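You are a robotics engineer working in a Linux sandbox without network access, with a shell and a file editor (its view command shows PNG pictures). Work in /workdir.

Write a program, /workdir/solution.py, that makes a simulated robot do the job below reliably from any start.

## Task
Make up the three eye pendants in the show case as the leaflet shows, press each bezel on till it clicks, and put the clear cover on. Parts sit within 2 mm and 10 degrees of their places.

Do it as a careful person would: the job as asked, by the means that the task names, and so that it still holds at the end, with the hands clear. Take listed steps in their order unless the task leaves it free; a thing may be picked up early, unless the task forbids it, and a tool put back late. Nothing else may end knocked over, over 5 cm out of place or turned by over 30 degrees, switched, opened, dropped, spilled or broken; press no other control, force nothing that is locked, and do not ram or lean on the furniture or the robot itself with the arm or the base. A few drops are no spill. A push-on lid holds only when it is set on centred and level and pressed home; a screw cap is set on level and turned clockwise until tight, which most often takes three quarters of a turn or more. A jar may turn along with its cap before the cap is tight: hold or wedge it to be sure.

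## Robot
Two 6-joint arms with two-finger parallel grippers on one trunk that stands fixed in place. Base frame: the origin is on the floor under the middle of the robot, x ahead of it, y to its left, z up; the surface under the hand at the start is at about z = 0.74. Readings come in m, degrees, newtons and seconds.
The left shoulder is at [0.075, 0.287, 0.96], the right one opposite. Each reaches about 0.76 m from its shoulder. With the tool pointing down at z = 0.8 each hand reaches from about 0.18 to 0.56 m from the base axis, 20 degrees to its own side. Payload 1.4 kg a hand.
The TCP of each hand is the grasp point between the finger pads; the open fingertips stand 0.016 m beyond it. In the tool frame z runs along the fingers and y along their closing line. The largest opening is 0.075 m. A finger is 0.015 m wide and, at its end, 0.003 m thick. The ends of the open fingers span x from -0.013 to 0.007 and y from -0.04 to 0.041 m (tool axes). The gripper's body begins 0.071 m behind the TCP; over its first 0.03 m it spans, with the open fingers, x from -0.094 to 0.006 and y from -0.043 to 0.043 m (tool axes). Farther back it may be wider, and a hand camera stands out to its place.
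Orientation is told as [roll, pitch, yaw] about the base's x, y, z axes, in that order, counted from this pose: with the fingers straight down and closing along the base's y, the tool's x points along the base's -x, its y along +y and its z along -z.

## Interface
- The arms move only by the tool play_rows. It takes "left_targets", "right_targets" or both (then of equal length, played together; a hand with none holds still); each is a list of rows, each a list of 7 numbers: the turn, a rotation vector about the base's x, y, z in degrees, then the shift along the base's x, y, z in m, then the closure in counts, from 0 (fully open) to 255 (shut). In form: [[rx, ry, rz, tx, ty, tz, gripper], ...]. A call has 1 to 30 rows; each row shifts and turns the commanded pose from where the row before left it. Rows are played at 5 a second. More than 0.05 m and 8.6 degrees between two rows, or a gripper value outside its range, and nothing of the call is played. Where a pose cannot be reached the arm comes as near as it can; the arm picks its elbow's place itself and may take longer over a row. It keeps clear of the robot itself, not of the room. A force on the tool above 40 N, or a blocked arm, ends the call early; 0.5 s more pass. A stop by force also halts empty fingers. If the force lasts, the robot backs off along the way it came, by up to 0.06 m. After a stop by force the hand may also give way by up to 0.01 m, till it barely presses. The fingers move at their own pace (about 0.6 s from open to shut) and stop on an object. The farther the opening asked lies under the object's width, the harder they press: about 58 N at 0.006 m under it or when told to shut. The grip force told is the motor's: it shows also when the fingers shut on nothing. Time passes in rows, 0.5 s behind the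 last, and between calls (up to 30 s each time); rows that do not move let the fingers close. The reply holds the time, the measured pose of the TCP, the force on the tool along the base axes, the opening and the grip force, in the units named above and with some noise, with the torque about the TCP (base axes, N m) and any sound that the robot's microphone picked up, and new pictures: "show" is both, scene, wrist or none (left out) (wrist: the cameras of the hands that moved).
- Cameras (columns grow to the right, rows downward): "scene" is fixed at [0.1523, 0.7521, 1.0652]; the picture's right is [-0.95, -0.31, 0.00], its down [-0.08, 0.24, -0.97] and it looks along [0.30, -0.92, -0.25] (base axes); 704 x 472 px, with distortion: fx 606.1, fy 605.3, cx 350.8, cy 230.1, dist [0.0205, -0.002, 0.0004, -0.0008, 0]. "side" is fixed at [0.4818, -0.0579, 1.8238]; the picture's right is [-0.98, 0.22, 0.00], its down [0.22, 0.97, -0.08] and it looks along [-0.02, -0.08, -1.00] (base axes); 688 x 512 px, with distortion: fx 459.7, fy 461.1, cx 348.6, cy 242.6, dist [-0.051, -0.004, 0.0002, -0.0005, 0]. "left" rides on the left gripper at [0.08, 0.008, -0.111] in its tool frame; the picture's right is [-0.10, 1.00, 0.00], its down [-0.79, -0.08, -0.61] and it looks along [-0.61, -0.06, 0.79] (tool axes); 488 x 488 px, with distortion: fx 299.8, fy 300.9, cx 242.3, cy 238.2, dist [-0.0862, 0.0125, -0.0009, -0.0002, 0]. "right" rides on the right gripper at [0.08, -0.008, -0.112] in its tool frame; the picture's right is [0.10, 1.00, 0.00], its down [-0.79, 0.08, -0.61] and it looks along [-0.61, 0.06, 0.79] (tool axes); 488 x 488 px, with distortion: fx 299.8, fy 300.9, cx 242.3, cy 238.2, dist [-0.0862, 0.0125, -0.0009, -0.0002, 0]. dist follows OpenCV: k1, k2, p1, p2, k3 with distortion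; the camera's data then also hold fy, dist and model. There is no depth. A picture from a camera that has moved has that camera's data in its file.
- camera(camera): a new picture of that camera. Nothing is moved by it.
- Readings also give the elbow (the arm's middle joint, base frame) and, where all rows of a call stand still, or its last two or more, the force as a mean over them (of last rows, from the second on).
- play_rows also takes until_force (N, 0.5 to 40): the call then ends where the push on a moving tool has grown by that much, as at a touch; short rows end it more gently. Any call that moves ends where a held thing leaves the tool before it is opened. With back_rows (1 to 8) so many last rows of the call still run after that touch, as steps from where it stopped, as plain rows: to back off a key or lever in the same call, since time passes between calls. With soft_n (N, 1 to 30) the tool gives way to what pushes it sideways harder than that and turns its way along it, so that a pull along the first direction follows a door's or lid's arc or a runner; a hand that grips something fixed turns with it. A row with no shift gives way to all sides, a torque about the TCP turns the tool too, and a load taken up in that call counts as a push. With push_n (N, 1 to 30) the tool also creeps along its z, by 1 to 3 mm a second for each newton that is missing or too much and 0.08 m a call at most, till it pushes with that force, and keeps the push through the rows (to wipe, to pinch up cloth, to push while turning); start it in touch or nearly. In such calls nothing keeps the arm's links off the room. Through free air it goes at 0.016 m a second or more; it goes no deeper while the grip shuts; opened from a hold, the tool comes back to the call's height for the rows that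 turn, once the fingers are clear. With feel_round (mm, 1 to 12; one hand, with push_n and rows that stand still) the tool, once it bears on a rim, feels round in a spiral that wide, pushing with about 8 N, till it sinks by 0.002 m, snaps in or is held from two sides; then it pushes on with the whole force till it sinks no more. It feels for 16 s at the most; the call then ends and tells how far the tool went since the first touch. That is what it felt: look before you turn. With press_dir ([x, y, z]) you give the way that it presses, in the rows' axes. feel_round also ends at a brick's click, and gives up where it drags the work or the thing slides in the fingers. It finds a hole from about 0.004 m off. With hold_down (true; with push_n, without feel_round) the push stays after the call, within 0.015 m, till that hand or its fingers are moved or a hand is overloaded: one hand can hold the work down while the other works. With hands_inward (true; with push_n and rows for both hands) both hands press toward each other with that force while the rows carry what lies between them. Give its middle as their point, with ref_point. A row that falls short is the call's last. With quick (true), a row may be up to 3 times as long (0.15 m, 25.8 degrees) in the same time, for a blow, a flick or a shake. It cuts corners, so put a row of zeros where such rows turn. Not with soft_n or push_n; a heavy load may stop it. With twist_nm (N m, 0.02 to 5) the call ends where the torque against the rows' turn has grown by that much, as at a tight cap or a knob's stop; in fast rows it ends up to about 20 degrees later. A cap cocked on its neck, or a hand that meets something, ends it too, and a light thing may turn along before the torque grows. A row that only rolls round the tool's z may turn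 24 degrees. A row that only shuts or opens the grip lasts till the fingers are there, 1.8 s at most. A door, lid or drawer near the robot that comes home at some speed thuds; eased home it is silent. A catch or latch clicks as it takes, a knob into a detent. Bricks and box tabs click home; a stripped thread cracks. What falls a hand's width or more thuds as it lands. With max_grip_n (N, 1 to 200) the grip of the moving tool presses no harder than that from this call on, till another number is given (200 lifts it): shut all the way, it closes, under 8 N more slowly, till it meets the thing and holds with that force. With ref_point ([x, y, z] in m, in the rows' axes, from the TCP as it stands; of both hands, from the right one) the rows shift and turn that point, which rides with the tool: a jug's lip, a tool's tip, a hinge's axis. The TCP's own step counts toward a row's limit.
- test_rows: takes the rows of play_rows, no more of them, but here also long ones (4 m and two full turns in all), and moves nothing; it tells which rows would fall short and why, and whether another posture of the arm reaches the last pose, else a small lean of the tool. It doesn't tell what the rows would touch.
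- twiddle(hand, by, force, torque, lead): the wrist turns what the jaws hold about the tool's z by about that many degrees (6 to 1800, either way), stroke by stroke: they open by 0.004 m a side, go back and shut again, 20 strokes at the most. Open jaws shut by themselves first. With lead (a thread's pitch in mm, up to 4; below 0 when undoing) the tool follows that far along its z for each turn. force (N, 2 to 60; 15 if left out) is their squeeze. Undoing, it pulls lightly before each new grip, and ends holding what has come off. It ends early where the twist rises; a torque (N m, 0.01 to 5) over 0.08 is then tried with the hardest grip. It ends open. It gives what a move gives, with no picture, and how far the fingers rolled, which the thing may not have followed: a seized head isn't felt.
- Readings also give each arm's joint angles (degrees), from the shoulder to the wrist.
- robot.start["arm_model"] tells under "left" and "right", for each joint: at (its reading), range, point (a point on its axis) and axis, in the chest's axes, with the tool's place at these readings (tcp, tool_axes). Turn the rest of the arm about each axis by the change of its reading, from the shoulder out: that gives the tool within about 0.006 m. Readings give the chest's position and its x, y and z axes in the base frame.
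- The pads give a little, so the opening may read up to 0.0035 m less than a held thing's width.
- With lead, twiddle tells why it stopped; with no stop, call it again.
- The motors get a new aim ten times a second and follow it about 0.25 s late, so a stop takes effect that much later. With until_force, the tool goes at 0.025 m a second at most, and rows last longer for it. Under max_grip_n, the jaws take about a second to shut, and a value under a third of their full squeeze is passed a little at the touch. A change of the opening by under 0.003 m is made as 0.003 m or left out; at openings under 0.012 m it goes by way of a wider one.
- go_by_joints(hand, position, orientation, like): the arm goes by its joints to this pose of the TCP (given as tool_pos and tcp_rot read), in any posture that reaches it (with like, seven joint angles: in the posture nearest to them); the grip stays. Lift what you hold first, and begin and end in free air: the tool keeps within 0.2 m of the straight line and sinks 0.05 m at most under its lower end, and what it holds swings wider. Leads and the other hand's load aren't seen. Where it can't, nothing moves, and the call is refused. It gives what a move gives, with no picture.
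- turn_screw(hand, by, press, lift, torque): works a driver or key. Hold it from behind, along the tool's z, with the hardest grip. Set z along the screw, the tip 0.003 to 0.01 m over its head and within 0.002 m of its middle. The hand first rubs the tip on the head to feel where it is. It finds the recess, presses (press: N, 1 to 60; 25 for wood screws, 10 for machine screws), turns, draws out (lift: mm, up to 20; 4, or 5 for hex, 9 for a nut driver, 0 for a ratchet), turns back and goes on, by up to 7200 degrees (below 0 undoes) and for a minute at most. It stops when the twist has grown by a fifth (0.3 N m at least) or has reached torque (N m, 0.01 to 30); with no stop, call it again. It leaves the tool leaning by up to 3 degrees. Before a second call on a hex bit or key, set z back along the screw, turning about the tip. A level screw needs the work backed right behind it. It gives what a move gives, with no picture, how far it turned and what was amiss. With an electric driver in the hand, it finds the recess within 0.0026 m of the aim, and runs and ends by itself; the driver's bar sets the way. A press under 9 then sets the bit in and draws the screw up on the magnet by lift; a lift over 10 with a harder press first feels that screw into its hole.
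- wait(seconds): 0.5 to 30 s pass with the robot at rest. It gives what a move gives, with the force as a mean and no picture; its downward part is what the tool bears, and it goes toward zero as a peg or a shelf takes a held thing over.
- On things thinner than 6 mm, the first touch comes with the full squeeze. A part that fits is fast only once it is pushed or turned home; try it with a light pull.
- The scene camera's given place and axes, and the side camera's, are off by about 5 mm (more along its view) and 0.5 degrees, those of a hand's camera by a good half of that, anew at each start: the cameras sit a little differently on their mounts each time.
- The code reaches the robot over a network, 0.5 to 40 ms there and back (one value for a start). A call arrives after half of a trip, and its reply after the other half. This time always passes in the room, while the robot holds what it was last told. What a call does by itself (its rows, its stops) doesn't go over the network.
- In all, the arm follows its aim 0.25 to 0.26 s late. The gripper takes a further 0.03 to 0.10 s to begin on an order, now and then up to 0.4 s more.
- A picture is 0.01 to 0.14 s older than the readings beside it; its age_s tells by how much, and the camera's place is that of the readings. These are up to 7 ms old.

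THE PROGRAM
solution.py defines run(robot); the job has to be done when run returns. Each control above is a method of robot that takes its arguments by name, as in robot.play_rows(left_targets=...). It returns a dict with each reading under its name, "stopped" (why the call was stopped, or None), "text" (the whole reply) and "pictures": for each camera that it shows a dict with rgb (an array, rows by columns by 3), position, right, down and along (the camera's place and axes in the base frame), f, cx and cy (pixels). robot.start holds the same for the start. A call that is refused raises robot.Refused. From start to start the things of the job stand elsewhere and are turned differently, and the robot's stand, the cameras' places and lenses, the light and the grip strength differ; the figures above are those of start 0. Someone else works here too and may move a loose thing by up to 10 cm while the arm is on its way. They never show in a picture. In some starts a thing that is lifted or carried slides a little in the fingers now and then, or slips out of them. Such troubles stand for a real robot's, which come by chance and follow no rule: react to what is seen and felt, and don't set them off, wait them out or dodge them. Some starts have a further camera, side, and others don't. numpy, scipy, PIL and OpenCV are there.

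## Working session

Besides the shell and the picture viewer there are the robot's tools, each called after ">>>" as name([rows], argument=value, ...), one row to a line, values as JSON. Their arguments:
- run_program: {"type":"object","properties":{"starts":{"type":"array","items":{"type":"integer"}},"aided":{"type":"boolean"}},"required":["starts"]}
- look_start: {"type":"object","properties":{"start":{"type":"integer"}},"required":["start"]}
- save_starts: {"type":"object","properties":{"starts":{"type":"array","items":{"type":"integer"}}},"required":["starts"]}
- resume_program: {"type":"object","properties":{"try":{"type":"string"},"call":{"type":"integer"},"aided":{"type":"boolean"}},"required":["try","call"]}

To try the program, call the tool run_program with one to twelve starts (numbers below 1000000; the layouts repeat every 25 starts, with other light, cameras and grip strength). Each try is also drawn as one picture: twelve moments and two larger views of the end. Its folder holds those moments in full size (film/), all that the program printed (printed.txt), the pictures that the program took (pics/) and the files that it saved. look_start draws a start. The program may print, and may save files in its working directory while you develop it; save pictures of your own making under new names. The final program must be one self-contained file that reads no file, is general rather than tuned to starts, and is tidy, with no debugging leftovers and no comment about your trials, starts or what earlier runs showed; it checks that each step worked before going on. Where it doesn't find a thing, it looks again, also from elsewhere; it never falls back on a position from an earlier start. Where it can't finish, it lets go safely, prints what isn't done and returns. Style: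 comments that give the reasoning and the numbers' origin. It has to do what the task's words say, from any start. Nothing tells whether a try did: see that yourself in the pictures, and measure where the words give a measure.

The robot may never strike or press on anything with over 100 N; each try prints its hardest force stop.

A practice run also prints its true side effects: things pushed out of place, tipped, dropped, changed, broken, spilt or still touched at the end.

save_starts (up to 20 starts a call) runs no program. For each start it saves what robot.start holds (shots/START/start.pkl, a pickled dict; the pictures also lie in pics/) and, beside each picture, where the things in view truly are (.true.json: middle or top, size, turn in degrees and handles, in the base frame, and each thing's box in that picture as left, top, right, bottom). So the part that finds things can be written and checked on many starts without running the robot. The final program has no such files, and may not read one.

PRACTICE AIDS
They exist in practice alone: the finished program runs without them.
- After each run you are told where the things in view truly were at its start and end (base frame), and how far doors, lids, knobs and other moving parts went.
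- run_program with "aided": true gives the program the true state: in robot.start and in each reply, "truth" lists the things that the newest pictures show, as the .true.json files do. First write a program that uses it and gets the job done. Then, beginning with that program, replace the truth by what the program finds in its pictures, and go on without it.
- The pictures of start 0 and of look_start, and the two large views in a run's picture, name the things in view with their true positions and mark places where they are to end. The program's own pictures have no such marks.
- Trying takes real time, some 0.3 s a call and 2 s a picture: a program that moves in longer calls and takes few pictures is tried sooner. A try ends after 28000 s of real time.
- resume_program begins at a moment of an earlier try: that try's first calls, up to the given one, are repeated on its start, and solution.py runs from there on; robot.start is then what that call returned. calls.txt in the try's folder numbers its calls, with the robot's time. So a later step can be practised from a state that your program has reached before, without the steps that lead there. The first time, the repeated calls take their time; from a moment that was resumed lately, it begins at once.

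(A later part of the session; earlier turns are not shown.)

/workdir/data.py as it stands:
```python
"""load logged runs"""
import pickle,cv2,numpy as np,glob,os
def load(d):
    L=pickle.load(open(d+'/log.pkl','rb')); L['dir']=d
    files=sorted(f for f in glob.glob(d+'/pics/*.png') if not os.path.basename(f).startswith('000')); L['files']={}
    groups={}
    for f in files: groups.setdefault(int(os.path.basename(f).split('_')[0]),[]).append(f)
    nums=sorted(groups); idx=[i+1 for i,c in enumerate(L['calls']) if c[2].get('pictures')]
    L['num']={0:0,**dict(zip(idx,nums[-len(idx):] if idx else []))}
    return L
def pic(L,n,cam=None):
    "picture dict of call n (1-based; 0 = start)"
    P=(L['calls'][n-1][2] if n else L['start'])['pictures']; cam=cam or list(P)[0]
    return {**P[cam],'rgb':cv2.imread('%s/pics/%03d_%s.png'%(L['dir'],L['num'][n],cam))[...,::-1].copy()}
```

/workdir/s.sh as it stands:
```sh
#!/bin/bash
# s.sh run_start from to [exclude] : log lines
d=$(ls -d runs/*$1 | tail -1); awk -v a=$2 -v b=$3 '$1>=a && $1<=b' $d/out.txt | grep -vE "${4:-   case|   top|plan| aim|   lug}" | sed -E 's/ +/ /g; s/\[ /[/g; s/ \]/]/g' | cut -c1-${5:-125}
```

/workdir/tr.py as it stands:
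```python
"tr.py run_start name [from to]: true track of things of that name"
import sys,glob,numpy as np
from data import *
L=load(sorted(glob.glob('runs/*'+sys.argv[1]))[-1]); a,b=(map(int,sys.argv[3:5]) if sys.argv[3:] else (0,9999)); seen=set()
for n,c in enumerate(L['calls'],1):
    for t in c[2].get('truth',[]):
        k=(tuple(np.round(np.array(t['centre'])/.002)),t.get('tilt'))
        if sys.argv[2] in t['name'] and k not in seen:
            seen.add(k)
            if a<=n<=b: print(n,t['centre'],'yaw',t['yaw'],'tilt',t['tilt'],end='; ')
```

View /workdir/runs/028_start123/film.png

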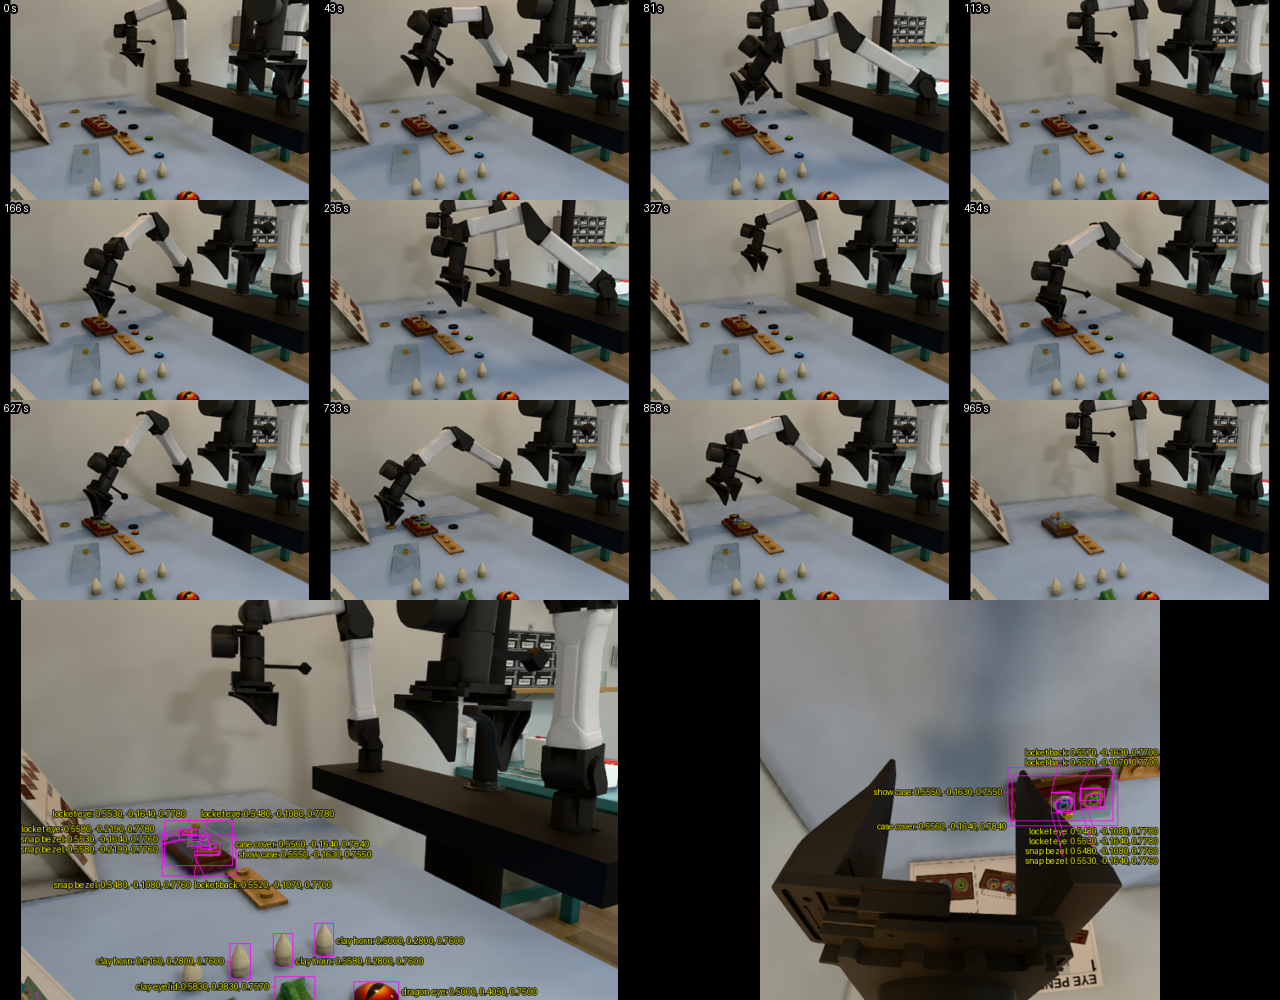

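```bash
cd /workdir && ./s.sh 028_start123 170 262 'aim|case' 130; python tr.py 028_start123 "locket back" 170 262 | head -30
```

```text
180 examine silver back 0.95 0.94 [391.72 -560.11 742.69] -69.0
180 plan inf staged 14.98 pick 6.06 later 6.33
180 move silver back right 240.0 45.0 320.0 [0.37 -0.44 0.74] 
183 track 0.61 0.97 [2.87 5.89 1.63]
187 track 0.45 0.2 [-9.81 -14.47 -2.11]
187 TROUBLE the silver back is not where it was
189 fit_in silver back
192 examine silver back 0.86 0.91 [391.4 -558.9 742.29] -68.0
192 plan inf staged 20.98 pick 12.06 later 6.33
192 move silver back right 240.0 45.0 320.0 [0.37 -0.44 0.74] 
195 track 0.58 0.97 [2.52 5.78 1.83]
201 track 0.59 0.23 [-8.94 -15.17 -1.13]
201 straddle [-24.33 -2.19 0.] -1.48 1.51 [-1.4 1. 2.7]
206 track 0.59 -0.03 [0.1 -3.45 -3.12]
209 track 0.64 0.71 [5.91 13.9 -1.37]
209 straddle [13.17 -0.5 4.84] 4.84 1.87 [-1.2 0.2 2.9]
209 TROUBLE a finger has landed on something beside the silver back
211 fit_in silver back
214 examine silver back 0.98 0.85 [390.85 -560.12 741.67] -69.0
214 plan inf staged 26.98 pick 18.05 later 6.33
214 move silver back right 240.0 45.0 320.0 [0.37 -0.44 0.74] 
217 track 0.59 0.95 [3.31 7.73 2.99]
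221 track 0.47 0.11 [-13.33 -25.56 -4.06]
221 TROUBLE the silver back is not where it was
223 fit_in silver back
226 examine silver back 0.95 0.87 [391.44 -559.89 741.06] -68.0
226 plan inf staged 30.35 pick 21.76 later 6.0
226 move silver back right 250.0 45.0 320.0 [0.37 -0.44 0.74] 
229 track 0.8 0.66 [-1.89 -8.82 -6.69]
234 track 0.66 0.01 [7.54 22.15 6.6]
234 straddle [28.74 5.45 0.] 0.78 1.74 [-0.5 1.3 6.2]
239 track 0.59 -0.03 [1. 1.61 -0.14]
239 straddle [1.8 -1.44 0.] -0.29 1.31 [-2. 1.4 4.2]
240 gripped 6.9 47.9
240 TROUBLE the jaws shut to 7 mm, which is not the silver back
243 fit_in silver back
246 examine silver back 0.95 0.82 [387.79 -574.04 739.94] -21.0
246 stretch -20.0 42.5 -30.0 23.1 [-30.4 34.75 127.01 -19.56 20.18 -8.34]
249 track 0.88 0.97 [0.64 3.14 1.22]
252 hooked [2.94 -2.36 3.39] [-1.5 1.1 3.4]
254 fit_in silver back
257 examine silver back 0.94 0.95 [338.77 -531.01 739.66] -21.0
257 plan inf staged 8.55 pick 1.5 later 5.72
257 move silver back right 290.0 30.0 310.0 [0.34 -0.44 0.74] 
260 track 1.0 0.98 [-0.52 1.88 1.93]
240 [0.387, -0.561, 0.745] yaw -22.0 tilt 0; 251 [0.387, -0.562, 0.744] yaw -22.0 tilt 0; 253 [0.338, -0.518, 0.744] yaw -22.0 tilt 0; 
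```

```bash
cd /workdir && cat tr.py; ./s.sh 028_start109 143 156 'aim|case' 130; ./s.sh 028_start109 300 326 'aim|case' 130
```

```text
"tr.py run_start name [from to]: true track of things of that name"
import sys,glob,numpy as np
from data import *
L=load(sorted(glob.glob('runs/*'+sys.argv[1]))[-1]); a,b=(map(int,sys.argv[3:5]) if sys.argv[3:] else (0,9999)); seen=set()
for n,c in enumerate(L['calls'],1):
    for t in c[2].get('truth',[]):
        k=(tuple(np.round(np.array(t['centre'])/.002)),t.get('tilt'))
        if sys.argv[2] in t['name'] and k not in seen:
            seen.add(k)
            if a<=n<=b: print(n,t['centre'],'yaw',t['yaw'],'tilt',t['tilt'],end='; ')
144 fit_in black back
147 examine black back 1.0 0.99 [338.02 -79.96 735.6] -7.0
147 plan 0.59 pick 0.3
147 move black back left 260.0 5.0 10.0 None 
151 track 0.15 0.09 [-4.94 -6.67 -7.08]
151 TROUBLE the black back is not where it was
153 fit_in black back
156 examine black back 0.96 1.0 [278.44 -93.31 741.21] -8.0
301 examine silver bezel 0.94 1 [264.84 -10.68 736.11] -0.0
301 plan 0.06 pick 0.03
301 move silver bezel left 300.0 5.0 320.0 None 
305 track 0.71 1 [-1.02 -5.38 5.53]
309 track 0.49 1 [-0.92 -0.25 -0.27]
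309 TROUBLE the silver bezel is not where it was
311 fit_in silver bezel
314 examine silver bezel 0.86 1 [264.83 -16.42 739.47] 0.0
314 plan 0.32 pick 0.12
314 move silver bezel right 60.0 10.0 50.0 None 
318 track 0.67 1 [-0.35 7.29 -1.79]
322 track 0.43 1 [0.94 2.42 -1.56]
322 TROUBLE the silver bezel is not where it was
324 fit_in silver bezel
```

```bash
cd /workdir && cat t59.py | head -40; python t59.py 028_start123:183 028_start123:187 028_start123:229 028_start123:234 028_start109:305 028_start109:309 028_start109:318 028_start109:322 && echo ok
```

```text
"dir:n ... -> log lines before + truth of the nearest part + zoomed pictures"
from dev import *
ims=[];lab=[]
for a in sys.argv[1:]:
    d,n=a.split(':'); d=glob.glob('runs/*'+d)[-1]; n=int(n); L=load(d)
    N=[x for x in L['notes'] if x[0]<=n]; mv=[x for x in N if x[1][:1]==('  move',)][-1]
    k=[x for x in N if 'pose' in x[2]][-1]; m=k[0]; T=L['calls'][m-1][2].get('truth',[])
    t=min(T,key=lambda t:norm(np.array(t['centre'])-k[2]['pose'][:3,3]))
    print(a,mv[1][1:5],m,k[2]['stage'],np.round(k[1][1],2),'truth',t['name'],t['centre'],'tilt',t.get('tilt'),'est',k[2]['pose'][:3,3].round(3),'open',L['calls'][m-2][2].get(mv[1][2]+'_gripper_width'))
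    rig,arms,views=rebuild(dict(L,calls=L['calls'][:m])); v=views[-1]; rig.state=[x[2]['rig'] for x in N if 'rig' in x[2]][-1]
    c=v.pixels(carry(inv(v.pose),k[2]['pose'][:3,3]+5*MM*Z)); im=show(v,sc=3,crop=None)
    nm=k[2]['part']; p=Part(nm.split()[-1],nm.split()[0] if ' ' in nm else 'gold'); seen=inv(v.pose)@k[2]['pose']
    for q in v.pixels(carry(seen,p.round_edges(inv(seen)[:3,3])[0])): cv2.circle(im,tuple(np.round((q+.5)*3-.5).astype(int)),1,(255,0,255),-1)
    ims.append(cv2.getRectSubPix(im,(420,420),(float(c[0]*3),float(c[1]*3)))); lab.append(a)
sheet(ims,'tmp/s.png',4,1,lab)
028_start123:183 ('silver back', 'right', np.float64(239.99999999999997), np.float64(45.0)) 183 track 0.61 truth locket back [0.395, -0.55, 0.744] tilt 0 est [ 0.4  -0.55  0.74] open 0.0549
028_start123:187 ('silver back', 'right', np.float64(239.99999999999997), np.float64(45.0)) 187 track 0.45 truth locket back [0.395, -0.55, 0.744] tilt 0 est [ 0.39 -0.57  0.74] open 0.0546
028_start123:229 ('silver back', 'right', np.float64(250.00000000000003), np.float64(45.0)) 229 track 0.8 truth locket back [0.395, -0.55, 0.744] tilt 0 est [ 0.39 -0.57  0.73] open 0.0549
028_start123:234 ('silver back', 'right', np.float64(250.00000000000003), np.float64(45.0)) 234 track 0.66 truth locket back [0.395, -0.55, 0.744] tilt 0 est [ 0.4  -0.55  0.74] open 0.0549
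028_start109:305 ('silver bezel', 'left', np.float64(300.0), np.float64(5.0)) 305 track 0.71 truth snap bezel [0.264, -0.02, 0.745] tilt 0 est [ 0.26 -0.02  0.74] open 0.0549
028_start109:309 ('silver bezel', 'left', np.float64(300.0), np.float64(5.0)) 309 track 0.49 truth snap bezel [0.264, -0.02, 0.745] tilt 0 est [ 0.26 -0.02  0.74] open 0.0549
028_start109:318 ('silver bezel', 'right', np.float64(59.99999999999999), np.float64(10.0)) 318 track 0.67 truth snap bezel [0.264, -0.02, 0.745] tilt 0 est [ 0.26 -0.01  0.74] open 0.0547
028_start109:322 ('silver bezel', 'right', np.float64(59.99999999999999), np.float64(10.0)) 322 track 0.43 truth snap bezel [0.264, -0.02, 0.745] tilt 0 est [ 0.27 -0.01  0.74] open 0.0547
ok
```

View /workdir/tmp/s.png

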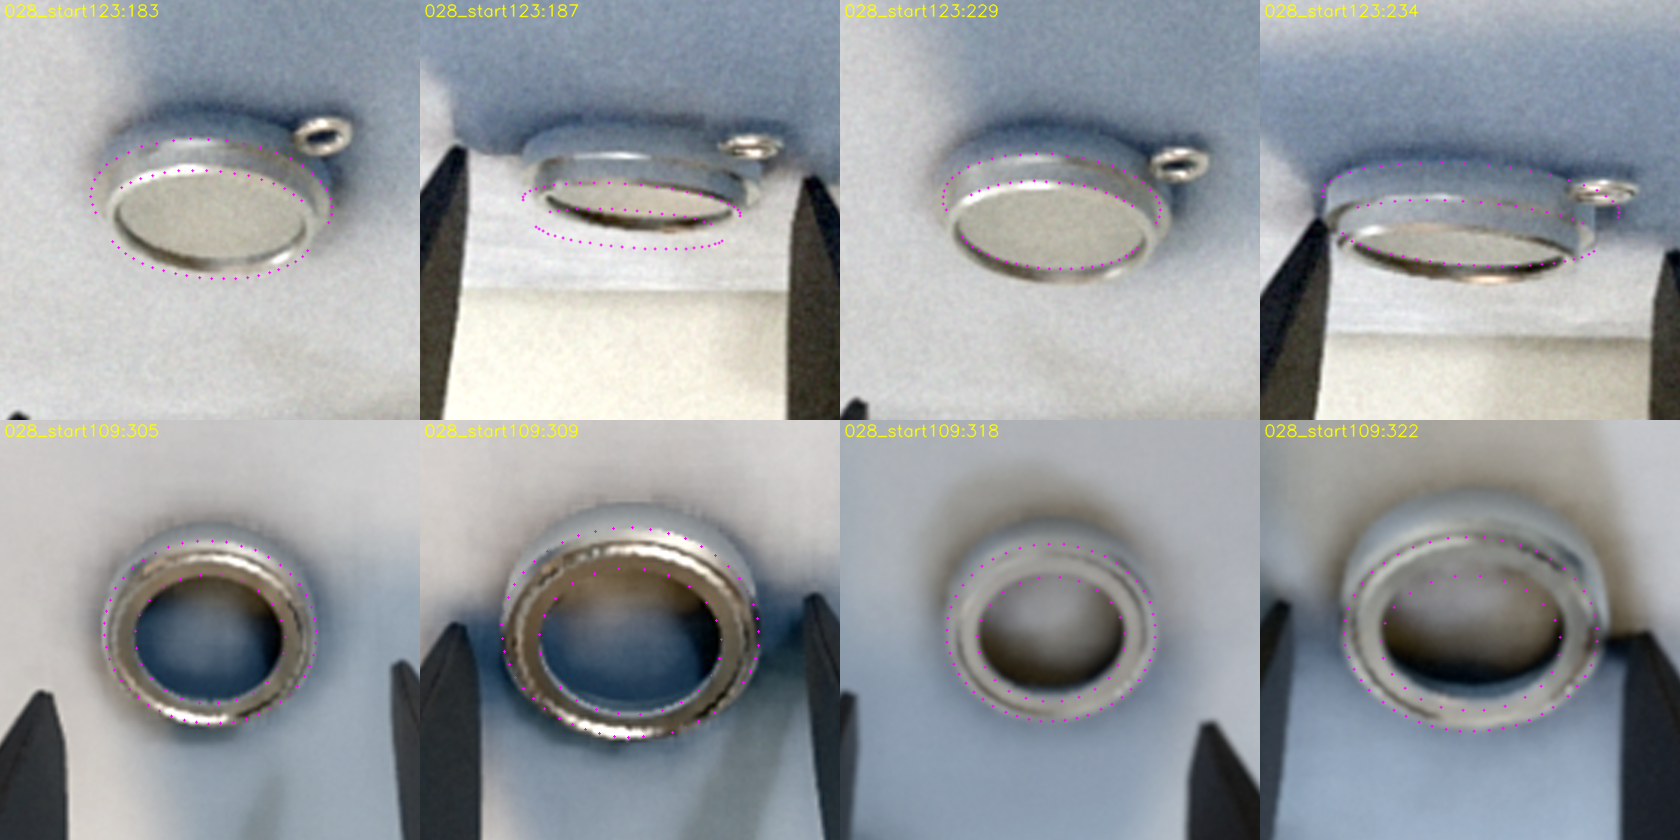

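>>> run_program(starts=[125,126,127,128,129,130,131,132,133,136,137,139], aided=true)

```text
start 125: the program ran to its end; ended at 639 s after 421 calls; force stops 0; side effects: none; picture: runs/029_start125/film.png
truly, at the start (base frame, m): show case middle [0.56, -0.04, 0.755], turned -82.0 degrees; locket back middle [0.564, -0.315, 0.744], turned -163.0 degrees; locket eye middle [0.418, -0.084, 0.746], turned -24.0 degrees; locket back middle [0.358, -0.172, 0.744], turned 165.0 degrees; locket eye middle [0.378, 0.284, 0.75], turned 85.0 degrees; locket back middle [0.413, -0.406, 0.744], turned -103.0 degrees; locket eye middle [0.381, 0.073, 0.746], turned 158.0 degrees; case cover middle [0.575, 0.21, 0.766], turned -75.0 degrees; snap bezel middle [0.703, -0.366, 0.745], turned -13.0 degrees; snap bezel middle [0.586, -0.192, 0.745], turned 145.0 degrees; snap bezel middle [0.505, -0.467, 0.745], turned -143.0 degrees; drying board middle [0.424, 0.198, 0.747], turned -82.0 degrees
truly, at the end (base frame, m): show case middle [0.559, -0.039, 0.755], turned -82.0 degrees; locket back middle [0.554, 0.017, 0.77], turned -82.0 degrees; locket eye middle [0.549, 0.016, 0.778], turned -2.0 degrees; locket back middle [0.562, -0.038, 0.77], turned -79.0 degrees; locket eye middle [0.557, -0.04, 0.778], turned 87.0 degrees; locket back middle [0.569, -0.095, 0.77], turned -85.0 degrees; locket eye middle [0.565, -0.095, 0.778], turned 128.0 degrees; case cover middle [0.559, -0.039, 0.784], turned -82.0 degrees; snap bezel middle [0.549, 0.016, 0.776], turned 26.0 degrees; snap bezel middle [0.557, -0.039, 0.776], turned 165.0 degrees; snap bezel middle [0.565, -0.095, 0.776], turned -103.0 degrees; clay horn middle [0.45, 0.43,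 0.76], turned -90.0 degrees; drying board middle [0.424, 0.198, 0.747], turned -82.0 degrees; clay horn middle [0.508, 0.43, 0.76], turned -90.0 degrees; dragon eye middle [0.45, 0.555, 0.75], turned -65.0 degrees; clay horn middle [0.566, 0.43, 0.76], turned -90.0 degrees
The three pendants are made up and the cover is on.

start 126: the program ran to its end; ended at 923 s after 605 calls; force stops 0; side effects: none; picture: runs/029_start126/film.png
truly, at the start (base frame, m): show case middle [0.563, -0.002, 0.755], turned -88.0 degrees; locket back middle [0.363, -0.213, 0.744], turned 84.0 degrees; locket eye middle [0.588, 0.269, 0.746], turned -84.0 degrees; locket back middle [0.599, -0.244, 0.744], turned 87.0 degrees; locket eye middle [0.452, 0.138, 0.746], turned -128.0 degrees; locket back middle [0.461, 0.021, 0.744], turned -108.0 degrees; locket eye middle [0.37, 0.068, 0.746], turned 81.0 degrees; case cover middle [0.643, 0.373, 0.766], turned -20.0 degrees; snap bezel middle [0.511, -0.159, 0.745], turned 132.0 degrees; snap bezel middle [0.481, -0.241, 0.745], turned 22.0 degrees; snap bezel middle [0.385, -0.086, 0.745], turned 148.0 degrees; drying board middle [0.46, 0.285, 0.747], turned -90.0 degrees; clay horn middle [0.45, 0.53, 0.76], turned -90.0 degrees; clay horn middle [0.508, 0.53, 0.76], turned -90.0 degrees
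truly, at the end (base frame, m): show case middle [0.563, -0.003, 0.755], turned -88.0 degrees; locket back middle [0.563, 0.053, 0.77], turned -88.0 degrees; locket eye middle [0.558, 0.053, 0.778], turned -102.0 degrees; locket back middle [0.565, -0.003, 0.77], turned -89.0 degrees; locket eye middle [0.561, -0.003, 0.778], turned -148.0 degrees; locket back middle [0.568, -0.059, 0.77], turned -90.0 degrees; locket eye middle [0.563, -0.059, 0.778], turned 51.0 degrees; case cover middle [0.564, -0.002, 0.784], turned -88.0 degrees; snap bezel middle [0.559, 0.053, 0.776], turned 142.0 degrees; snap bezel middle [0.561, -0.003, 0.776], turned 92.0 degrees; snap bezel middle [0.563, -0.059, 0.776], turned 139.0 degrees; drying board middle [0.46, 0.285, 0.747], turned -90.0 degrees; clay horn middle [0.45, 0.53, 0.76], turned -90.0 degrees; clay horn middle [0.508, 0.53, 0.76], turned -90.0 degrees; clay horn middle [0.566, 0.53, 0.76], turned -90.0 degrees; dragon eye middle [0.45, 0.655, 0.75], turned -65.0 degrees
The three pendants are made up and the cover is on.

start 127: the program ran to its end; ended at 700 s after 440 calls; force stops 0; side effects: none; picture: runs/029_start127/film.png
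truly, at the start (base frame, m): show case middle [0.627, 0.059, 0.755], turned -107.0 degrees; locket back middle [0.466, 0.002, 0.744], turned -161.0 degrees; locket eye middle [0.433, 0.071, 0.746], turned 10.0 degrees; locket back middle [0.539, -0.092, 0.744], turned 77.0 degrees; locket eye middle [0.472, 0.426, 0.746], turned 115.0 degrees; locket back middle [0.478, -0.357, 0.744], turned -146.0 degrees; locket eye middle [0.459, 0.214, 0.746], turned 144.0 degrees; case cover middle [0.628, 0.287, 0.766], turned -102.0 degrees; snap bezel middle [0.414, -0.114, 0.745], turned -105.0 degrees; snap bezel middle [0.688, -0.268, 0.745], turned 62.0 degrees; snap bezel middle [0.371, -0.196, 0.745], turned -12.0 degrees; drying board middle [0.518, 0.324, 0.747], turned -92.0 degrees
truly, at the end (base frame, m): show case middle [0.627, 0.058, 0.755], turned -107.0 degrees; locket back middle [0.645, 0.111, 0.77], turned -107.0 degrees; locket eye middle [0.641, 0.113, 0.778], turned 18.0 degrees; locket back middle [0.628, 0.058, 0.77], turned -107.0 degrees; locket eye middle [0.624, 0.06, 0.778], turned 74.0 degrees; locket back middle [0.613, 0.004, 0.77], turned -106.0 degrees; locket eye middle [0.609, 0.005, 0.778], turned 123.0 degrees; case cover middle [0.627, 0.059, 0.784], turned -107.0 degrees; snap bezel middle [0.641, 0.113, 0.776], turned -75.0 degrees; snap bezel middle [0.624, 0.059, 0.776], turned 88.0 degrees; snap bezel middle [0.609, 0.006, 0.776], turned -2.0 degrees; drying board middle [0.518, 0.324, 0.747], turned -92.0 degrees; clay horn middle [0.5, 0.53, 0.76], turned -90.0 degrees; clay horn middle [0.558, 0.53, 0.76], turned -90.0 degrees; clay horn middle [0.616, 0.53, 0.76], turned -90.0 degrees; dragon eye middle [0.5, 0.655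, 0.75], turned -65.0 degrees
The three pendants are made up and the cover is on.

start 128: the program ran to its end; ended at 652 s after 429 calls; force stops 0; side effects: none; picture: runs/029_start128/film.png
truly, at the start (base frame, m): show case middle [0.549, 0.036, 0.755], turned -90.0 degrees; locket back middle [0.566, -0.302, 0.744], turned -87.0 degrees; locket eye middle [0.448, 0.017, 0.746], turned -106.0 degrees; locket back middle [0.648, -0.292, 0.744], turned -100.0 degrees; locket eye middle [0.413, 0.224, 0.746], turned -13.0 degrees; locket back middle [0.507, -0.121, 0.744], turned 158.0 degrees; locket eye middle [0.439, 0.352, 0.746], turned -114.0 degrees; case cover middle [0.696, 0.094, 0.766], turned -80.0 degrees; snap bezel middle [0.462, -0.202, 0.745], turned 153.0 degrees; snap bezel middle [0.564, -0.215, 0.745], turned 47.0 degrees; snap bezel middle [0.477, -0.29, 0.745], turned 56.0 degrees; drying board middle [0.51, 0.235, 0.747], turned -90.0 degrees; clay horn middle [0.5, 0.48, 0.76], turned -90.0 degrees
truly, at the end (base frame, m): show case middle [0.55, 0.036, 0.755], turned -90.0 degrees; locket back middle [0.552, 0.092, 0.77], turned -91.0 degrees; locket eye middle [0.547, 0.092, 0.778], turned -102.0 degrees; locket back middle [0.552, 0.036, 0.77], turned -90.0 degrees; locket eye middle [0.548, 0.036, 0.778], turned -34.0 degrees; locket back middle [0.552, -0.02, 0.77], turned -91.0 degrees; locket eye middle [0.547, -0.02, 0.778], turned -158.0 degrees; case cover middle [0.55, 0.036, 0.784], turned -90.0 degrees; snap bezel middle [0.548, 0.092, 0.776], turned -177.0 degrees; snap bezel middle [0.548, 0.036, 0.776], turned 66.0 degrees; snap bezel middle [0.547, -0.02, 0.776], turned 85.0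 degrees; clay horn middle [0.5, 0.48, 0.76], turned -90.0 degrees; drying board middle [0.51, 0.235, 0.747], turned -90.0 degrees; clay horn middle [0.558, 0.48, 0.76], turned -90.0 degrees; dragon eye middle [0.5, 0.605, 0.75], turned -65.0 degrees; clay horn middle [0.616, 0.48, 0.76], turned -90.0 degrees
The three pendants are made up and the cover is on.

start 129: the program ran to its end; ended at 748 s after 484 calls; force stops 0; side effects: none; picture: runs/029_start129/film.png
truly, at the start (base frame, m): show case middle [0.597, 0.033, 0.755], turned -112.0 degrees; locket back middle [0.37, -0.084, 0.744], turned 176.0 degrees; locket eye middle [0.359, 0.243, 0.751], turned 53.0 degrees; locket back middle [0.631, -0.173, 0.744], turned -16.0 degrees; locket eye middle [0.402, 0.047, 0.746], turned -1.0 degrees; locket back middle [0.428, -0.006, 0.744], turned -56.0 degrees; locket eye middle [0.645, 0.28, 0.746], turned 129.0 degrees; case cover middle [0.637, 0.412, 0.766], turned -147.0 degrees; snap bezel middle [0.432, -0.28, 0.745], turned 105.0 degrees; snap bezel middle [0.525, -0.175, 0.745], turned 3.0 degrees; snap bezel middle [0.563, -0.292, 0.745], turned 175.0 degrees; drying board middle [0.436, 0.299, 0.747], turned -122.0 degrees
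truly, at the end (base frame, m): show case middle [0.597, 0.032, 0.755], turned -112.0 degrees; locket back middle [0.62, 0.083, 0.77], turned -114.0 degrees; locket eye middle [0.616, 0.085, 0.778], turned 38.0 degrees; locket back middle [0.599, 0.032, 0.77], turned -113.0 degrees; locket eye middle [0.595, 0.034, 0.778], turned 12.0 degrees; locket back middle [0.578, -0.02, 0.77], turned -111.0 degrees; locket eye middle [0.573, -0.019, 0.778], turned 102.0 degrees; case cover middle [0.598, 0.032, 0.784], turned -112.0 degrees; snap bezel middle [0.616, 0.085, 0.776], turned 153.0 degrees; snap bezel middle [0.595, 0.034, 0.776], turned 22.0 degrees; snap bezel middle [0.574, -0.018, 0.776], turned -157.0 degrees; drying board middle [0.436, 0.299, 0.747], turned -122.0 degrees; clay horn middle [0.45, 0.53, 0.76], turned -90.0 degrees; clay horn middle [0.508, 0.53, 0.76], turned -90.0 degrees; clay horn middle [0.566, 0.53, 0.76], turned -90.0 degrees; dragon eye middle [0.45, 0.655, 0.75], turned -65.0 degrees
The three pendants are made up and the cover is on.

start 130: the program ran to its end; ended at 650 s after 422 calls; force stops 0; side effects: none; picture: runs/029_start130/film.png
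truly, at the start (base frame, m): show case middle [0.439, 0.064, 0.755], turned -21.0 degrees; locket back middle [0.515, -0.25, 0.744], turned 160.0 degrees; locket eye middle [0.507, 0.306, 0.756], turned -63.0 degrees; locket back middle [0.558, -0.118, 0.744], turned -101.0 degrees; locket eye middle [0.477, 0.221, 0.754], turned -125.0 degrees; locket back middle [0.637, 0.099, 0.744], turned 93.0 degrees; locket eye middle [0.4, 0.266, 0.746], turned -101.0 degrees; case cover middle [0.614, 0.357, 0.766], turned -64.0 degrees; snap bezel middle [0.655, -0.108, 0.745], turned 116.0 degrees; snap bezel middle [0.412, -0.081, 0.745], turned -20.0 degrees; snap bezel middle [0.649, 0.022, 0.745], turned -113.0 degrees; drying board middle [0.487, 0.299, 0.747], turned -80.0 degrees; clay horn middle [0.45, 0.53, 0.76], turned -90.0 degrees; clay horn middle [0.508, 0.53, 0.76], turned -90.0 degrees
truly, at the end (base frame, m): show case middle [0.439, 0.063, 0.755], turned -21.0 degrees; locket back middle [0.389, 0.086, 0.77], turned -26.0 degrees; locket eye middle [0.387, 0.082, 0.778], turned -94.0 degrees; locket back middle [0.44, 0.065, 0.77], turned -17.0 degrees; locket eye middle [0.438, 0.061, 0.778], turned -165.0 degrees; locket back middle [0.493, 0.044, 0.77], turned -21.0 degrees; locket eye middle [0.491, 0.04, 0.778], turned -132.0 degrees; case cover middle [0.439, 0.064, 0.784], turned -22.0 degrees; snap bezel middle [0.387, 0.082, 0.776], turned 146.0 degrees; snap bezel middle [0.439, 0.06, 0.776], turned 0.0 degrees; snap bezel middle [0.491, 0.04, 0.776], turned -133.0 degrees; drying board middle [0.487, 0.299, 0.747], turned -80.0 degrees; clay horn middle [0.566, 0.53, 0.76], turned -90.0 degrees; clay horn middle [0.624, 0.53, 0.76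], turned -90.0 degrees; clay eyelid middle [0.533, 0.633, 0.757], turned -94.0 degrees
The three pendants are made up and the cover is on.

start 131: the program ran to its end; ended at 803 s after 523 calls; force stops 0; side effects: none; picture: runs/029_start131/film.png
truly, at the start (base frame, m): show case middle [0.546, -0.124, 0.755], turned 34.0 degrees; locket back middle [0.593, -0.257, 0.744], turned 93.0 degrees; locket eye middle [0.4, 0.105, 0.746], turned 176.0 degrees; locket back middle [0.337, -0.43, 0.744], turned -168.0 degrees; locket eye middle [0.394, 0.212, 0.746], turned -58.0 degrees; locket back middle [0.378, -0.035, 0.744], turned -149.0 degrees; locket eye middle [0.414, 0.268, 0.746], turned 0.0 degrees; case cover middle [0.579, 0.082, 0.766], turned 123.0 degrees; snap bezel middle [0.422, -0.361, 0.745], turned 150.0 degrees; snap bezel middle [0.381, -0.134, 0.745], turned 126.0 degrees; snap bezel middle [0.572, -0.368, 0.745], turned 99.0 degrees; drying board middle [0.46, 0.185, 0.747], turned -90.0 degrees; clay horn middle [0.45, 0.43, 0.76], turned -90.0 degrees; clay horn middle [0.508, 0.43, 0.76], turned -90.0 degrees; clay horn middle [0.566, 0.43, 0.76], turned -90.0 degrees
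truly, at the end (base frame, m): show case middle [0.547, -0.124, 0.755], turned 34.0 degrees; locket back middle [0.5, -0.154, 0.77], turned 32.0 degrees; locket eye middle [0.503, -0.157, 0.778], turned 146.0 degrees; locket back middle [0.546, -0.122, 0.77], turned 34.0 degrees; locket eye middle [0.549, -0.126, 0.778], turned -108.0 degrees; locket back middle [0.593, -0.091, 0.77], turned 33.0 degrees; locket eye middle [0.595, -0.095, 0.778], turned -62.0 degrees; case cover middle [0.546, -0.124, 0.784], turned 34.0 degrees; snap bezel middle [0.502, -0.157, 0.776], turned 180.0 degrees; snap bezel middle [0.549, -0.126, 0.776], turned 116.0 degrees; snap bezel middle [0.595, -0.095, 0.776], turned 129.0 degrees; clay horn middle [0.45, 0.43, 0.76], turned -90.0 degrees; clay horn middle [0.508, 0.43, 0.76], turned -90.0 degrees; drying board middle [0.46, 0.185, 0.747], turned -90.0 degrees; dragon eye middle [0.45, 0.555, 0.75], turned -65.0 degrees; clay horn middle [0.566, 0.43, 0.76], turned -90.0 degrees
The three pendants are made up and the cover is on.

start 132: the program ran to its end; ended at 741 s after 505 calls; force stops 0; side effects: none; picture: runs/029_start132/film.png
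truly, at the start (base frame, m): show case middle [0.553, -0.105, 0.755], turned -98.0 degrees; locket back middle [0.603, -0.27, 0.744], turned 118.0 degrees; locket eye middle [0.591, 0.053, 0.746], turned 68.0 degrees; locket back middle [0.39, -0.383, 0.744], turned -75.0 degrees; locket eye middle [0.425, 0.2, 0.752], turned -138.0 degrees; locket back middle [0.479, -0.291, 0.744], turned -46.0 degrees; locket eye middle [0.369, 0.12, 0.746], turned -77.0 degrees; case cover middle [0.63, 0.312, 0.766], turned 165.0 degrees; snap bezel middle [0.313, -0.049, 0.745], turned 77.0 degrees; snap bezel middle [0.297, -0.21, 0.745], turned 98.0 degrees; snap bezel middle [0.394, -0.115, 0.745], turned 42.0 degrees; drying board middle [0.435, 0.254, 0.747], turned -67.0 degrees; clay horn middle [0.45, 0.48, 0.76], turned -90.0 degrees
truly, at the end (base frame, m): show case middle [0.553, -0.105, 0.755], turned -98.0 degrees; locket back middle [0.563, -0.05, 0.77], turned -98.0 degrees; locket eye middle [0.558, -0.048, 0.778], turned 67.0 degrees; locket back middle [0.555, -0.105, 0.77], turned -97.0 degrees; locket eye middle [0.55, -0.104, 0.778], turned 147.0 degrees; locket back middle [0.547, -0.161, 0.77], turned -101.0 degrees; locket eye middle [0.543, -0.159, 0.778], turned -120.0 degrees; case cover middle [0.553, -0.105, 0.784], turned 82.0 degrees; snap bezel middle [0.558, -0.049, 0.776], turned 58.0 degrees; snap bezel middle [0.551, -0.105, 0.776], turned 75.0 degrees; snap bezel middle [0.543, -0.16, 0.776], turned 9.0 degrees; drying board middle [0.436, 0.253, 0.747], turned -67.0 degrees; clay horn middle [0.45, 0.48, 0.76], turned -90.0 degrees; clay horn middle [0.508, 0.48, 0.76], turned -90.0 degrees; clay horn middle [0.566, 0.48, 0.76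], turned -90.0 degrees; dragon eye middle [0.45, 0.605, 0.75], turned -65.0 degrees
The three pendants are made up and the cover is on.

start 133: the program ran to its end; ended at 654 s after 427 calls; force stops 0; side effects: none; picture: runs/029_start133/film.png
truly, at the start (base frame, m): show case middle [0.484, -0.046, 0.755], turned 93.0 degrees; locket back middle [0.312, -0.043, 0.744], turned -142.0 degrees; locket eye middle [0.445, 0.275, 0.761], turned -77.0 degrees; locket back middle [0.606, -0.057, 0.744], turned -121.0 degrees; locket eye middle [0.41, 0.096, 0.746], turned -16.0 degrees; locket back middle [0.588, -0.401, 0.744], turned -36.0 degrees; locket eye middle [0.446, 0.191, 0.75], turned -112.0 degrees; case cover middle [0.639, 0.238, 0.766], turned -22.0 degrees; snap bezel middle [0.426, -0.354, 0.745], turned 74.0 degrees; snap bezel middle [0.606, -0.17, 0.745], turned 7.0 degrees; snap bezel middle [0.476, -0.264, 0.745], turned -113.0 degrees; clay horn middle [0.45, 0.43, 0.76], turned -90.0 degrees; dragon eye middle [0.45, 0.555, 0.75], turned -65.0 degrees; clay horn middle [0.508, 0.43, 0.76], turned -90.0 degrees; clay eyelid middle [0.533, 0.533, 0.757], turned -94.0 degrees; drying board middle [0.42, 0.223, 0.747], turned -117.0 degrees
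truly, at the end (base frame, m): show case middle [0.484, -0.046, 0.755], turned 93.0 degrees; locket back middle [0.486, -0.102, 0.77], turned 93.0 degrees; locket eye middle [0.491, -0.102, 0.778], turned -119.0 degrees; locket back middle [0.483, -0.046, 0.77], turned 93.0 degrees; locket eye middle [0.487, -0.045, 0.778], turned -36.0 degrees; locket back middle [0.48, 0.01, 0.77], turned 94.0 degrees; locket eye middle [0.484, 0.01, 0.778], turned -114.0 degrees; case cover middle [0.484, -0.045, 0.784], turned -87.0 degrees; snap bezel middle [0.491, -0.102, 0.776], turned 114.0 degrees; snap bezel middle [0.487, -0.045, 0.776], turned 26.0 degrees; snap bezel middle [0.484, 0.011, 0.776], turned -75.0 degrees; clay horn middle [0.45, 0.43, 0.76], turned -90.0 degrees; drying board middle [0.42, 0.223, 0.747], turned -117.0 degrees; clay horn middle [0.508, 0.43, 0.76], turned -90.0 degrees; dragon eye middle [0.45, 0.555, 0.75], turned -65.0 degrees; clay horn middle [0.566, 0.43, 0.76], turned -90.0 degrees
The three pendants are made up and the cover is on.

start 136: the program ran to its end; ended at 824 s after 548 calls; force stops 0; side effects: none; picture: runs/029_start136/film.png
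truly, at the start (base frame, m): show case middle [0.315, 0.063, 0.755], turned -94.0 degrees; locket back middle [0.581, -0.046, 0.744], turned -17.0 degrees; locket eye middle [0.519, 0.145, 0.751], turned -127.0 degrees; locket back middle [0.507, 0.029, 0.744], turned -81.0 degrees; locket eye middle [0.653, 0.038, 0.746], turned 91.0 degrees; locket back middle [0.551, -0.199, 0.744], turned -143.0 degrees; locket eye middle [0.455, 0.304, 0.757], turned -54.0 degrees; case cover middle [0.602, 0.201, 0.766], turned -88.0 degrees; snap bezel middle [0.444, -0.234, 0.745], turned 20.0 degrees; snap bezel middle [0.434, 0.066, 0.745], turned 65.0 degrees; snap bezel middle [0.521, -0.308, 0.745], turned -170.0 degrees; clay horn middle [0.5, 0.48, 0.76], turned -90.0 degrees; dragon eye middle [0.5, 0.605, 0.75], turned -65.0 degrees; clay horn middle [0.558, 0.48, 0.76], turned -90.0 degrees; drying board middle [0.471, 0.226, 0.747], turned -70.0 degrees; clay eyelid middle [0.583, 0.583, 0.757], turned -94.0 degrees
truly, at the end (base frame, m): show case middle [0.316, 0.063, 0.755], turned -94.0 degrees; locket back middle [0.321, 0.12, 0.77], turned -95.0 degrees; locket eye middle [0.317, 0.12, 0.778], turned -96.0 degrees; locket back middle [0.317, 0.063, 0.77], turned -91.0 degrees; locket eye middle [0.313, 0.063, 0.778], turned 89.0 degrees; locket back middle [0.314, 0.008, 0.77], turned -91.0 degrees; locket eye middle [0.309, 0.008, 0.778], turned -145.0 degrees; case cover middle [0.316, 0.064, 0.784], turned -94.0 degrees; snap bezel middle [0.317, 0.12, 0.776], turned 70.0 degrees; snap bezel middle [0.313, 0.063, 0.776], turned 76.0 degrees; snap bezel middle [0.309, 0.008, 0.776], turned -110.0 degrees; drying board middle [0.468, 0.229, 0.747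], turned -69.0 degrees; clay horn middle [0.5, 0.48, 0.76], turned -90.0 degrees; clay horn middle [0.558, 0.48, 0.76], turned -90.0 degrees; dragon eye middle [0.5, 0.605, 0.75], turned -65.0 degrees; clay horn middle [0.616, 0.48, 0.76], turned -90.0 degrees
The three pendants are made up and the cover is on.

start 137: the program ran to its end; ended at 652 s after 425 calls; force stops 0; side effects: none; picture: runs/029_start137/film.png
truly, at the start (base frame, m): show case middle [0.506, 0.008, 0.755], turned 11.0 degrees; locket back middle [0.476, -0.406, 0.744], turned 162.0 degrees; locket eye middle [0.56, 0.114, 0.746], turned -157.0 degrees; locket back middle [0.515, -0.279, 0.744], turned 180.0 degrees; locket eye middle [0.468, 0.304, 0.746], turned 75.0 degrees; locket back middle [0.381, -0.342, 0.744], turned -118.0 degrees; locket eye middle [0.372, 0.114, 0.746], turned -68.0 degrees; case cover middle [0.606, 0.277, 0.766], turned -83.0 degrees; snap bezel middle [0.558, -0.109, 0.745], turned -36.0 degrees; snap bezel middle [0.425, -0.238, 0.745], turned -174.0 degrees; snap bezel middle [0.556, -0.2, 0.745], turned -30.0 degrees; drying board middle [0.46, 0.185, 0.747], turned -90.0 degrees; clay horn middle [0.45, 0.43, 0.76], turned -90.0 degrees; clay horn middle [0.508, 0.43, 0.76], turned -90.0 degrees
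truly, at the end (base frame, m): show case middle [0.436, 0.031, 0.755], turned 12.0 degrees; locket back middle [0.381, 0.021, 0.77], turned 10.0 degrees; locket eye middle [0.382, 0.017, 0.778], turned -178.0 degrees; locket back middle [0.436, 0.033, 0.77], turned 14.0 degrees; locket eye middle [0.437, 0.028, 0.778], turned 39.0 degrees; locket back middle [0.491, 0.044, 0.77], turned 12.0 degrees; locket eye middle [0.492, 0.04, 0.778], turned -67.0 degrees; case cover middle [0.436, 0.03, 0.784], turned -168.0 degrees; snap bezel middle [0.382, 0.017, 0.776], turned -6.0 degrees; snap bezel middle [0.437, 0.028, 0.776], turned -144.0 degrees; snap bezel middle [0.492, 0.04, 0.776], turned 0.0 degrees; clay horn middle [0.45, 0.43, 0.76], turned -90.0 degrees; clay horn middle [0.508, 0.43, 0.76], turned -90.0 degrees; drying board middle [0.46, 0.185, 0.747], turned -90.0 degrees; dragon eye middle [0.45, 0.555, 0.75], turned -65.0 degrees; clay horn middle [0.566, 0.43, 0.76], turned -90.0 degrees
The three pendants are made up and the cover is on.

start 139: the program ran to its end; ended at 1492 s after 952 calls; force stops 0; side effects: none; picture: runs/029_start139/film.png
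truly, at the start (base frame, m): show case middle [0.568, -0.021, 0.755], turned 7.0 degrees; locket back middle [0.405, -0.026, 0.744], turned -128.0 degrees; locket eye middle [0.521, 0.23, 0.746], turned 18.0 degrees; locket back middle [0.72, -0.17, 0.744], turned 174.0 degrees; locket eye middle [0.638, 0.219, 0.746], turned -153.0 degrees; locket back middle [0.544, -0.218, 0.744], turned -159.0 degrees; locket eye middle [0.362, 0.126, 0.746], turned -96.0 degrees; case cover middle [0.529, 0.119, 0.766], turned 13.0 degrees; snap bezel middle [0.319, -0.185, 0.745], turned 32.0 degrees; snap bezel middle [0.523, -0.325, 0.745], turned -108.0 degrees; snap bezel middle [0.349, -0.297, 0.745], turned 112.0 degrees; clay horn middle [0.45, 0.53, 0.76], turned -90.0 degrees; clay horn middle [0.508, 0.53, 0.76], turned -90.0 degrees; drying board middle [0.46, 0.285, 0.747], turned -90.0 degrees; dragon eye middle [0.45, 0.655, 0.75], turned -65.0 degrees; clay horn middle [0.566, 0.53, 0.76], turned -90.0 degrees
truly, at the end (base frame, m): show case middle [0.566, -0.02, 0.755], turned 7.0 degrees; locket back middle [0.51, -0.025, 0.77], turned 8.0 degrees; locket eye middle [0.511, -0.03, 0.778], turned -10.0 degrees; locket back middle [0.566, -0.018, 0.77], turned 9.0 degrees; locket eye middle [0.567, -0.023, 0.778], turned 168.0 degrees; locket back middle [0.622, -0.011, 0.77], turned 2.0 degrees; locket eye middle [0.622, -0.016, 0.778], turned -109.0 degrees; case cover middle [0.529, 0.119, 0.766], turned 13.0 degrees; snap bezel middle [0.511, -0.03, 0.776], turned 37.0 degrees; snap bezel middle [0.567, -0.023, 0.776], turned -77.0 degrees; snap bezel middle [0.622, -0.015, 0.777], turned 93.0 degrees; drying board middle [0.46, 0.285, 0.747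], turned -90.0 degrees; clay horn middle [0.45, 0.53, 0.76], turned -90.0 degrees; clay horn middle [0.508, 0.53, 0.76], turned -90.0 degrees; clay horn middle [0.566, 0.53, 0.76], turned -90.0 degrees; dragon eye middle [0.45, 0.655, 0.75], turned -65.0 degrees
Stopped, because the right arm was stopped: stopped in row 3 (right hand): the arm was blocked (hand on something outside); the commanded pose is now the measured one. Not in place: black bezel, cover.
```

```bash
cd /workdir; for d in runs/029_*; do echo "$d: $(grep -c ' move ' $d/out.txt) moves; $(grep -c 'check' $d/out.txt) checks; drag $(grep -c 'drag 1' $d/out.txt); took $(grep -c 'took' $d/out.txt)"; [ $d != runs/029_start139 ] && grep TROUBLE $d/out.txt | cut -c1-110; done; grep -E "TROUBLE|  move|check|press |drag|took|rests" runs/029_start139/out.txt | sed -E 's/ +/ /g; s/the commanded pose is now the measured one//; s/the right arm was stopped: stopped//' | awk '$1>330' | cut -c1-120
```

```text
runs/029_start125: 11 moves; 11 checks; drag 1; took 0
runs/029_start126: 16 moves; 10 checks; drag 0; took 0
332 TROUBLE the silver bezel is not where it was
462 TROUBLE the cover does not come down in its place
509 TROUBLE the cover does not come down in its place
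547 TROUBLE the cover does not come down in its place
runs/029_start127: 12 moves; 10 checks; drag 0; took 0
133 TROUBLE a finger has landed on something beside the silver back
runs/029_start128: 12 moves; 11 checks; drag 1; took 0
372 TROUBLE the cover is not where it was
runs/029_start129: 13 moves; 10 checks; drag 0; took 0
runs/029_start130: 12 moves; 10 checks; drag 0; took 0
runs/029_start131: 15 moves; 11 checks; drag 1; took 0
runs/029_start132: 15 moves; 11 checks; drag 1; took 0
421 TROUBLE the left arm was stopped: stopped in row 6 (left hand): the held thing left the tool; the commande
446 TROUBLE the left arm was stopped: stopped in row 6 (left hand): the held thing left the tool; the commande
runs/029_start133: 13 moves; 10 checks; drag 0; took 0
runs/029_start136: 16 moves; 11 checks; drag 0; took 0
100 TROUBLE the fingers do not come down round the orange eye
299 TROUBLE the blue eye does not come down in its place
runs/029_start137: 12 moves; 10 checks; drag 0; took 0
162 TROUBLE the green eye does not lie level in the jaws
runs/029_start139: 19 moves; 26 checks; drag 4; took 3
363 TROUBLE the blue eye does not come down in its place
373 move blue eye right 40.0 30.0 30.0 None 
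405 check blue eye 0.69 [-0.1 0.92 0. ]
409 move orange eye left 330.0 40.0 330.0 None 
448 check orange eye 0.41 [-0.46 0.35 0. ]
452 move gold bezel right 30.0 20.0 30.0 None 
475 check gold bezel 0.34 [0.04 0.55 0. ]
481 rests [ 0.07 -0.52 0.75] [-1. -0.8 0.9] right 30.0 20.0
486 press 16 [-3.3 -2.7 16.8]
491 move silver bezel right 0.0 30.0 30.0 None 
513 check silver bezel 0.51 [-0.24 0.57 0. ]
518 rests [1.73 1.27 0.33] [-2.2 -1.6 2.2] right 30.0 35.0
523 press 16 [-5.7 -3.6 20.7]
528 move black bezel right 30.0 40.0 30.0 None 
541 TROUBLE the black bezel is not where it was
546 move black bezel right 330.0 40.0 30.0 None 
568 check black bezel 0.4 [-0.34 -0.56 0. ]
573 rests [-0.8 -1.03 -0.03] [-0.3 -0.1 0.8] right 30.0 45.0
576 TROUBLE  in row 3 (right hand): the arm was blocked (hand on something outside); 
583 check black bezel 0.78 [-0.6 -1.35 0. ]
588 rests [ 0.5 -0.41 -0.54] [0.8 0.1 1.2] right 30.0 45.0
591 TROUBLE  in row 3 (right hand): the arm was blocked (hand on something outside); 
598 check black bezel 0.89 [-1.17 -0.99 0. ]
606 rests [-2.59 0.87 -4.58] [-1. -0.2 0.9] left 330.0 45.0
607 took 39.8
623 check orange eye 0.25 [-0.12 -0.28 0. ]
626 move black bezel left 320.0 40.0 330.0 None 
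661 check black bezel 1.5 [ 2.12 -1.39 0. ]
667 rests [ 0.89 -0.95 1.28] [-2.7 1.5 1.8] left 330.0 45.0
668 drag 1 -2.04
669 drag 2 -5.45
670 drag 3 -5.55
671 drag 4 -5.55
678 check black bezel 0.28 [ 0.14 -0.47 0. ]
683 rests [ 0.58 -1.67 -0.06] [-1.5 -0.9 1.7] left 330.0 45.0
687 TROUBLE the left arm was stopped: stopped in row 3 (left hand): the arm was blocked (hand on something outside); 
694 check black bezel 0.16 [-0.39 -0.08 -0. ]
699 rests [ 1.01 -0.95 -0.4 ] [-0.9 -0.3 0.8] left 330.0 45.0
703 TROUBLE the left arm was stopped: stopped in row 3 (left hand): the arm was blocked; 
704 TROUBLE the left arm was stopped: stopped in row 1 (left hand): the held thing left the tool; 
711 check black bezel 0.14 [-0.25 0.25 -0. ]
717 rests [ 0.35 -1.18 2.91] [ 0. -0.2 -0.1] left 0.0 45.0
718 took 39.4
734 check orange eye 0.42 [-0. -0.59 0. ]
737 move black bezel left 320.0 40.0 350.0 None 
767 check black bezel 0.24 [ 0.61 0.06 -0. ]
772 rests [-0.93 -0.27 0.6 ] [-0.6 -0.2 0.9] left 0.0 45.0
778 TROUBLE the left arm was stopped: stopped in row 3 (left hand): the arm was blocked (hand on something outside); 
785 check black bezel 0.29 [ 0.44 -0.56 -0. ]
792 rests [-0.37 -0.09 0.34] [-2.9 1.6 1.3] left 0.0 45.0
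798 TROUBLE the left arm was stopped: stopped in row 3 (left hand): the arm was blocked (hand on something outside); 
805 check black bezel 0.58 [ 1.42 -0.32 -0. ]
810 TROUBLE the case is not where it was
852 check black bezel 0.63 [1.22 0.09 0. ]
864 rests [-1.4 2.29 3.17] [-1.7 -0.9 2.2] right 60.0 50.0
865 took 39.4
881 check orange eye 0.56 [-0.66 0.31 0. ]
884 move black bezel right 20.0 45.0 50.0 None 
908 check black bezel 1.08 [ 1.79 -0.39 0. ]
913 rests [3. 1.01 3.01] [-1.9 -0.8 2.2] right 60.0 50.0
914 drag 1 2.4
915 drag 2 7.5
922 check black bezel 1.31 [1.9 0.56 0. ]
928 rests [0.63 0.31 0.19] [0.3 0.4 2.1] right 60.0 50.0
929 drag 1 0.46
930 drag 2 1.8
931 drag 3 3.3
932 drag 4 5.13
939 check black bezel 0.73 [ 0.34 -0.44 0. ]
945 rests [0.82 0.7 0.32] [-1. -0.8 1.7] right 60.0 50.0
951 TROUBLE  in row 3 (right hand): the arm was blocked (hand on something outside); 
```

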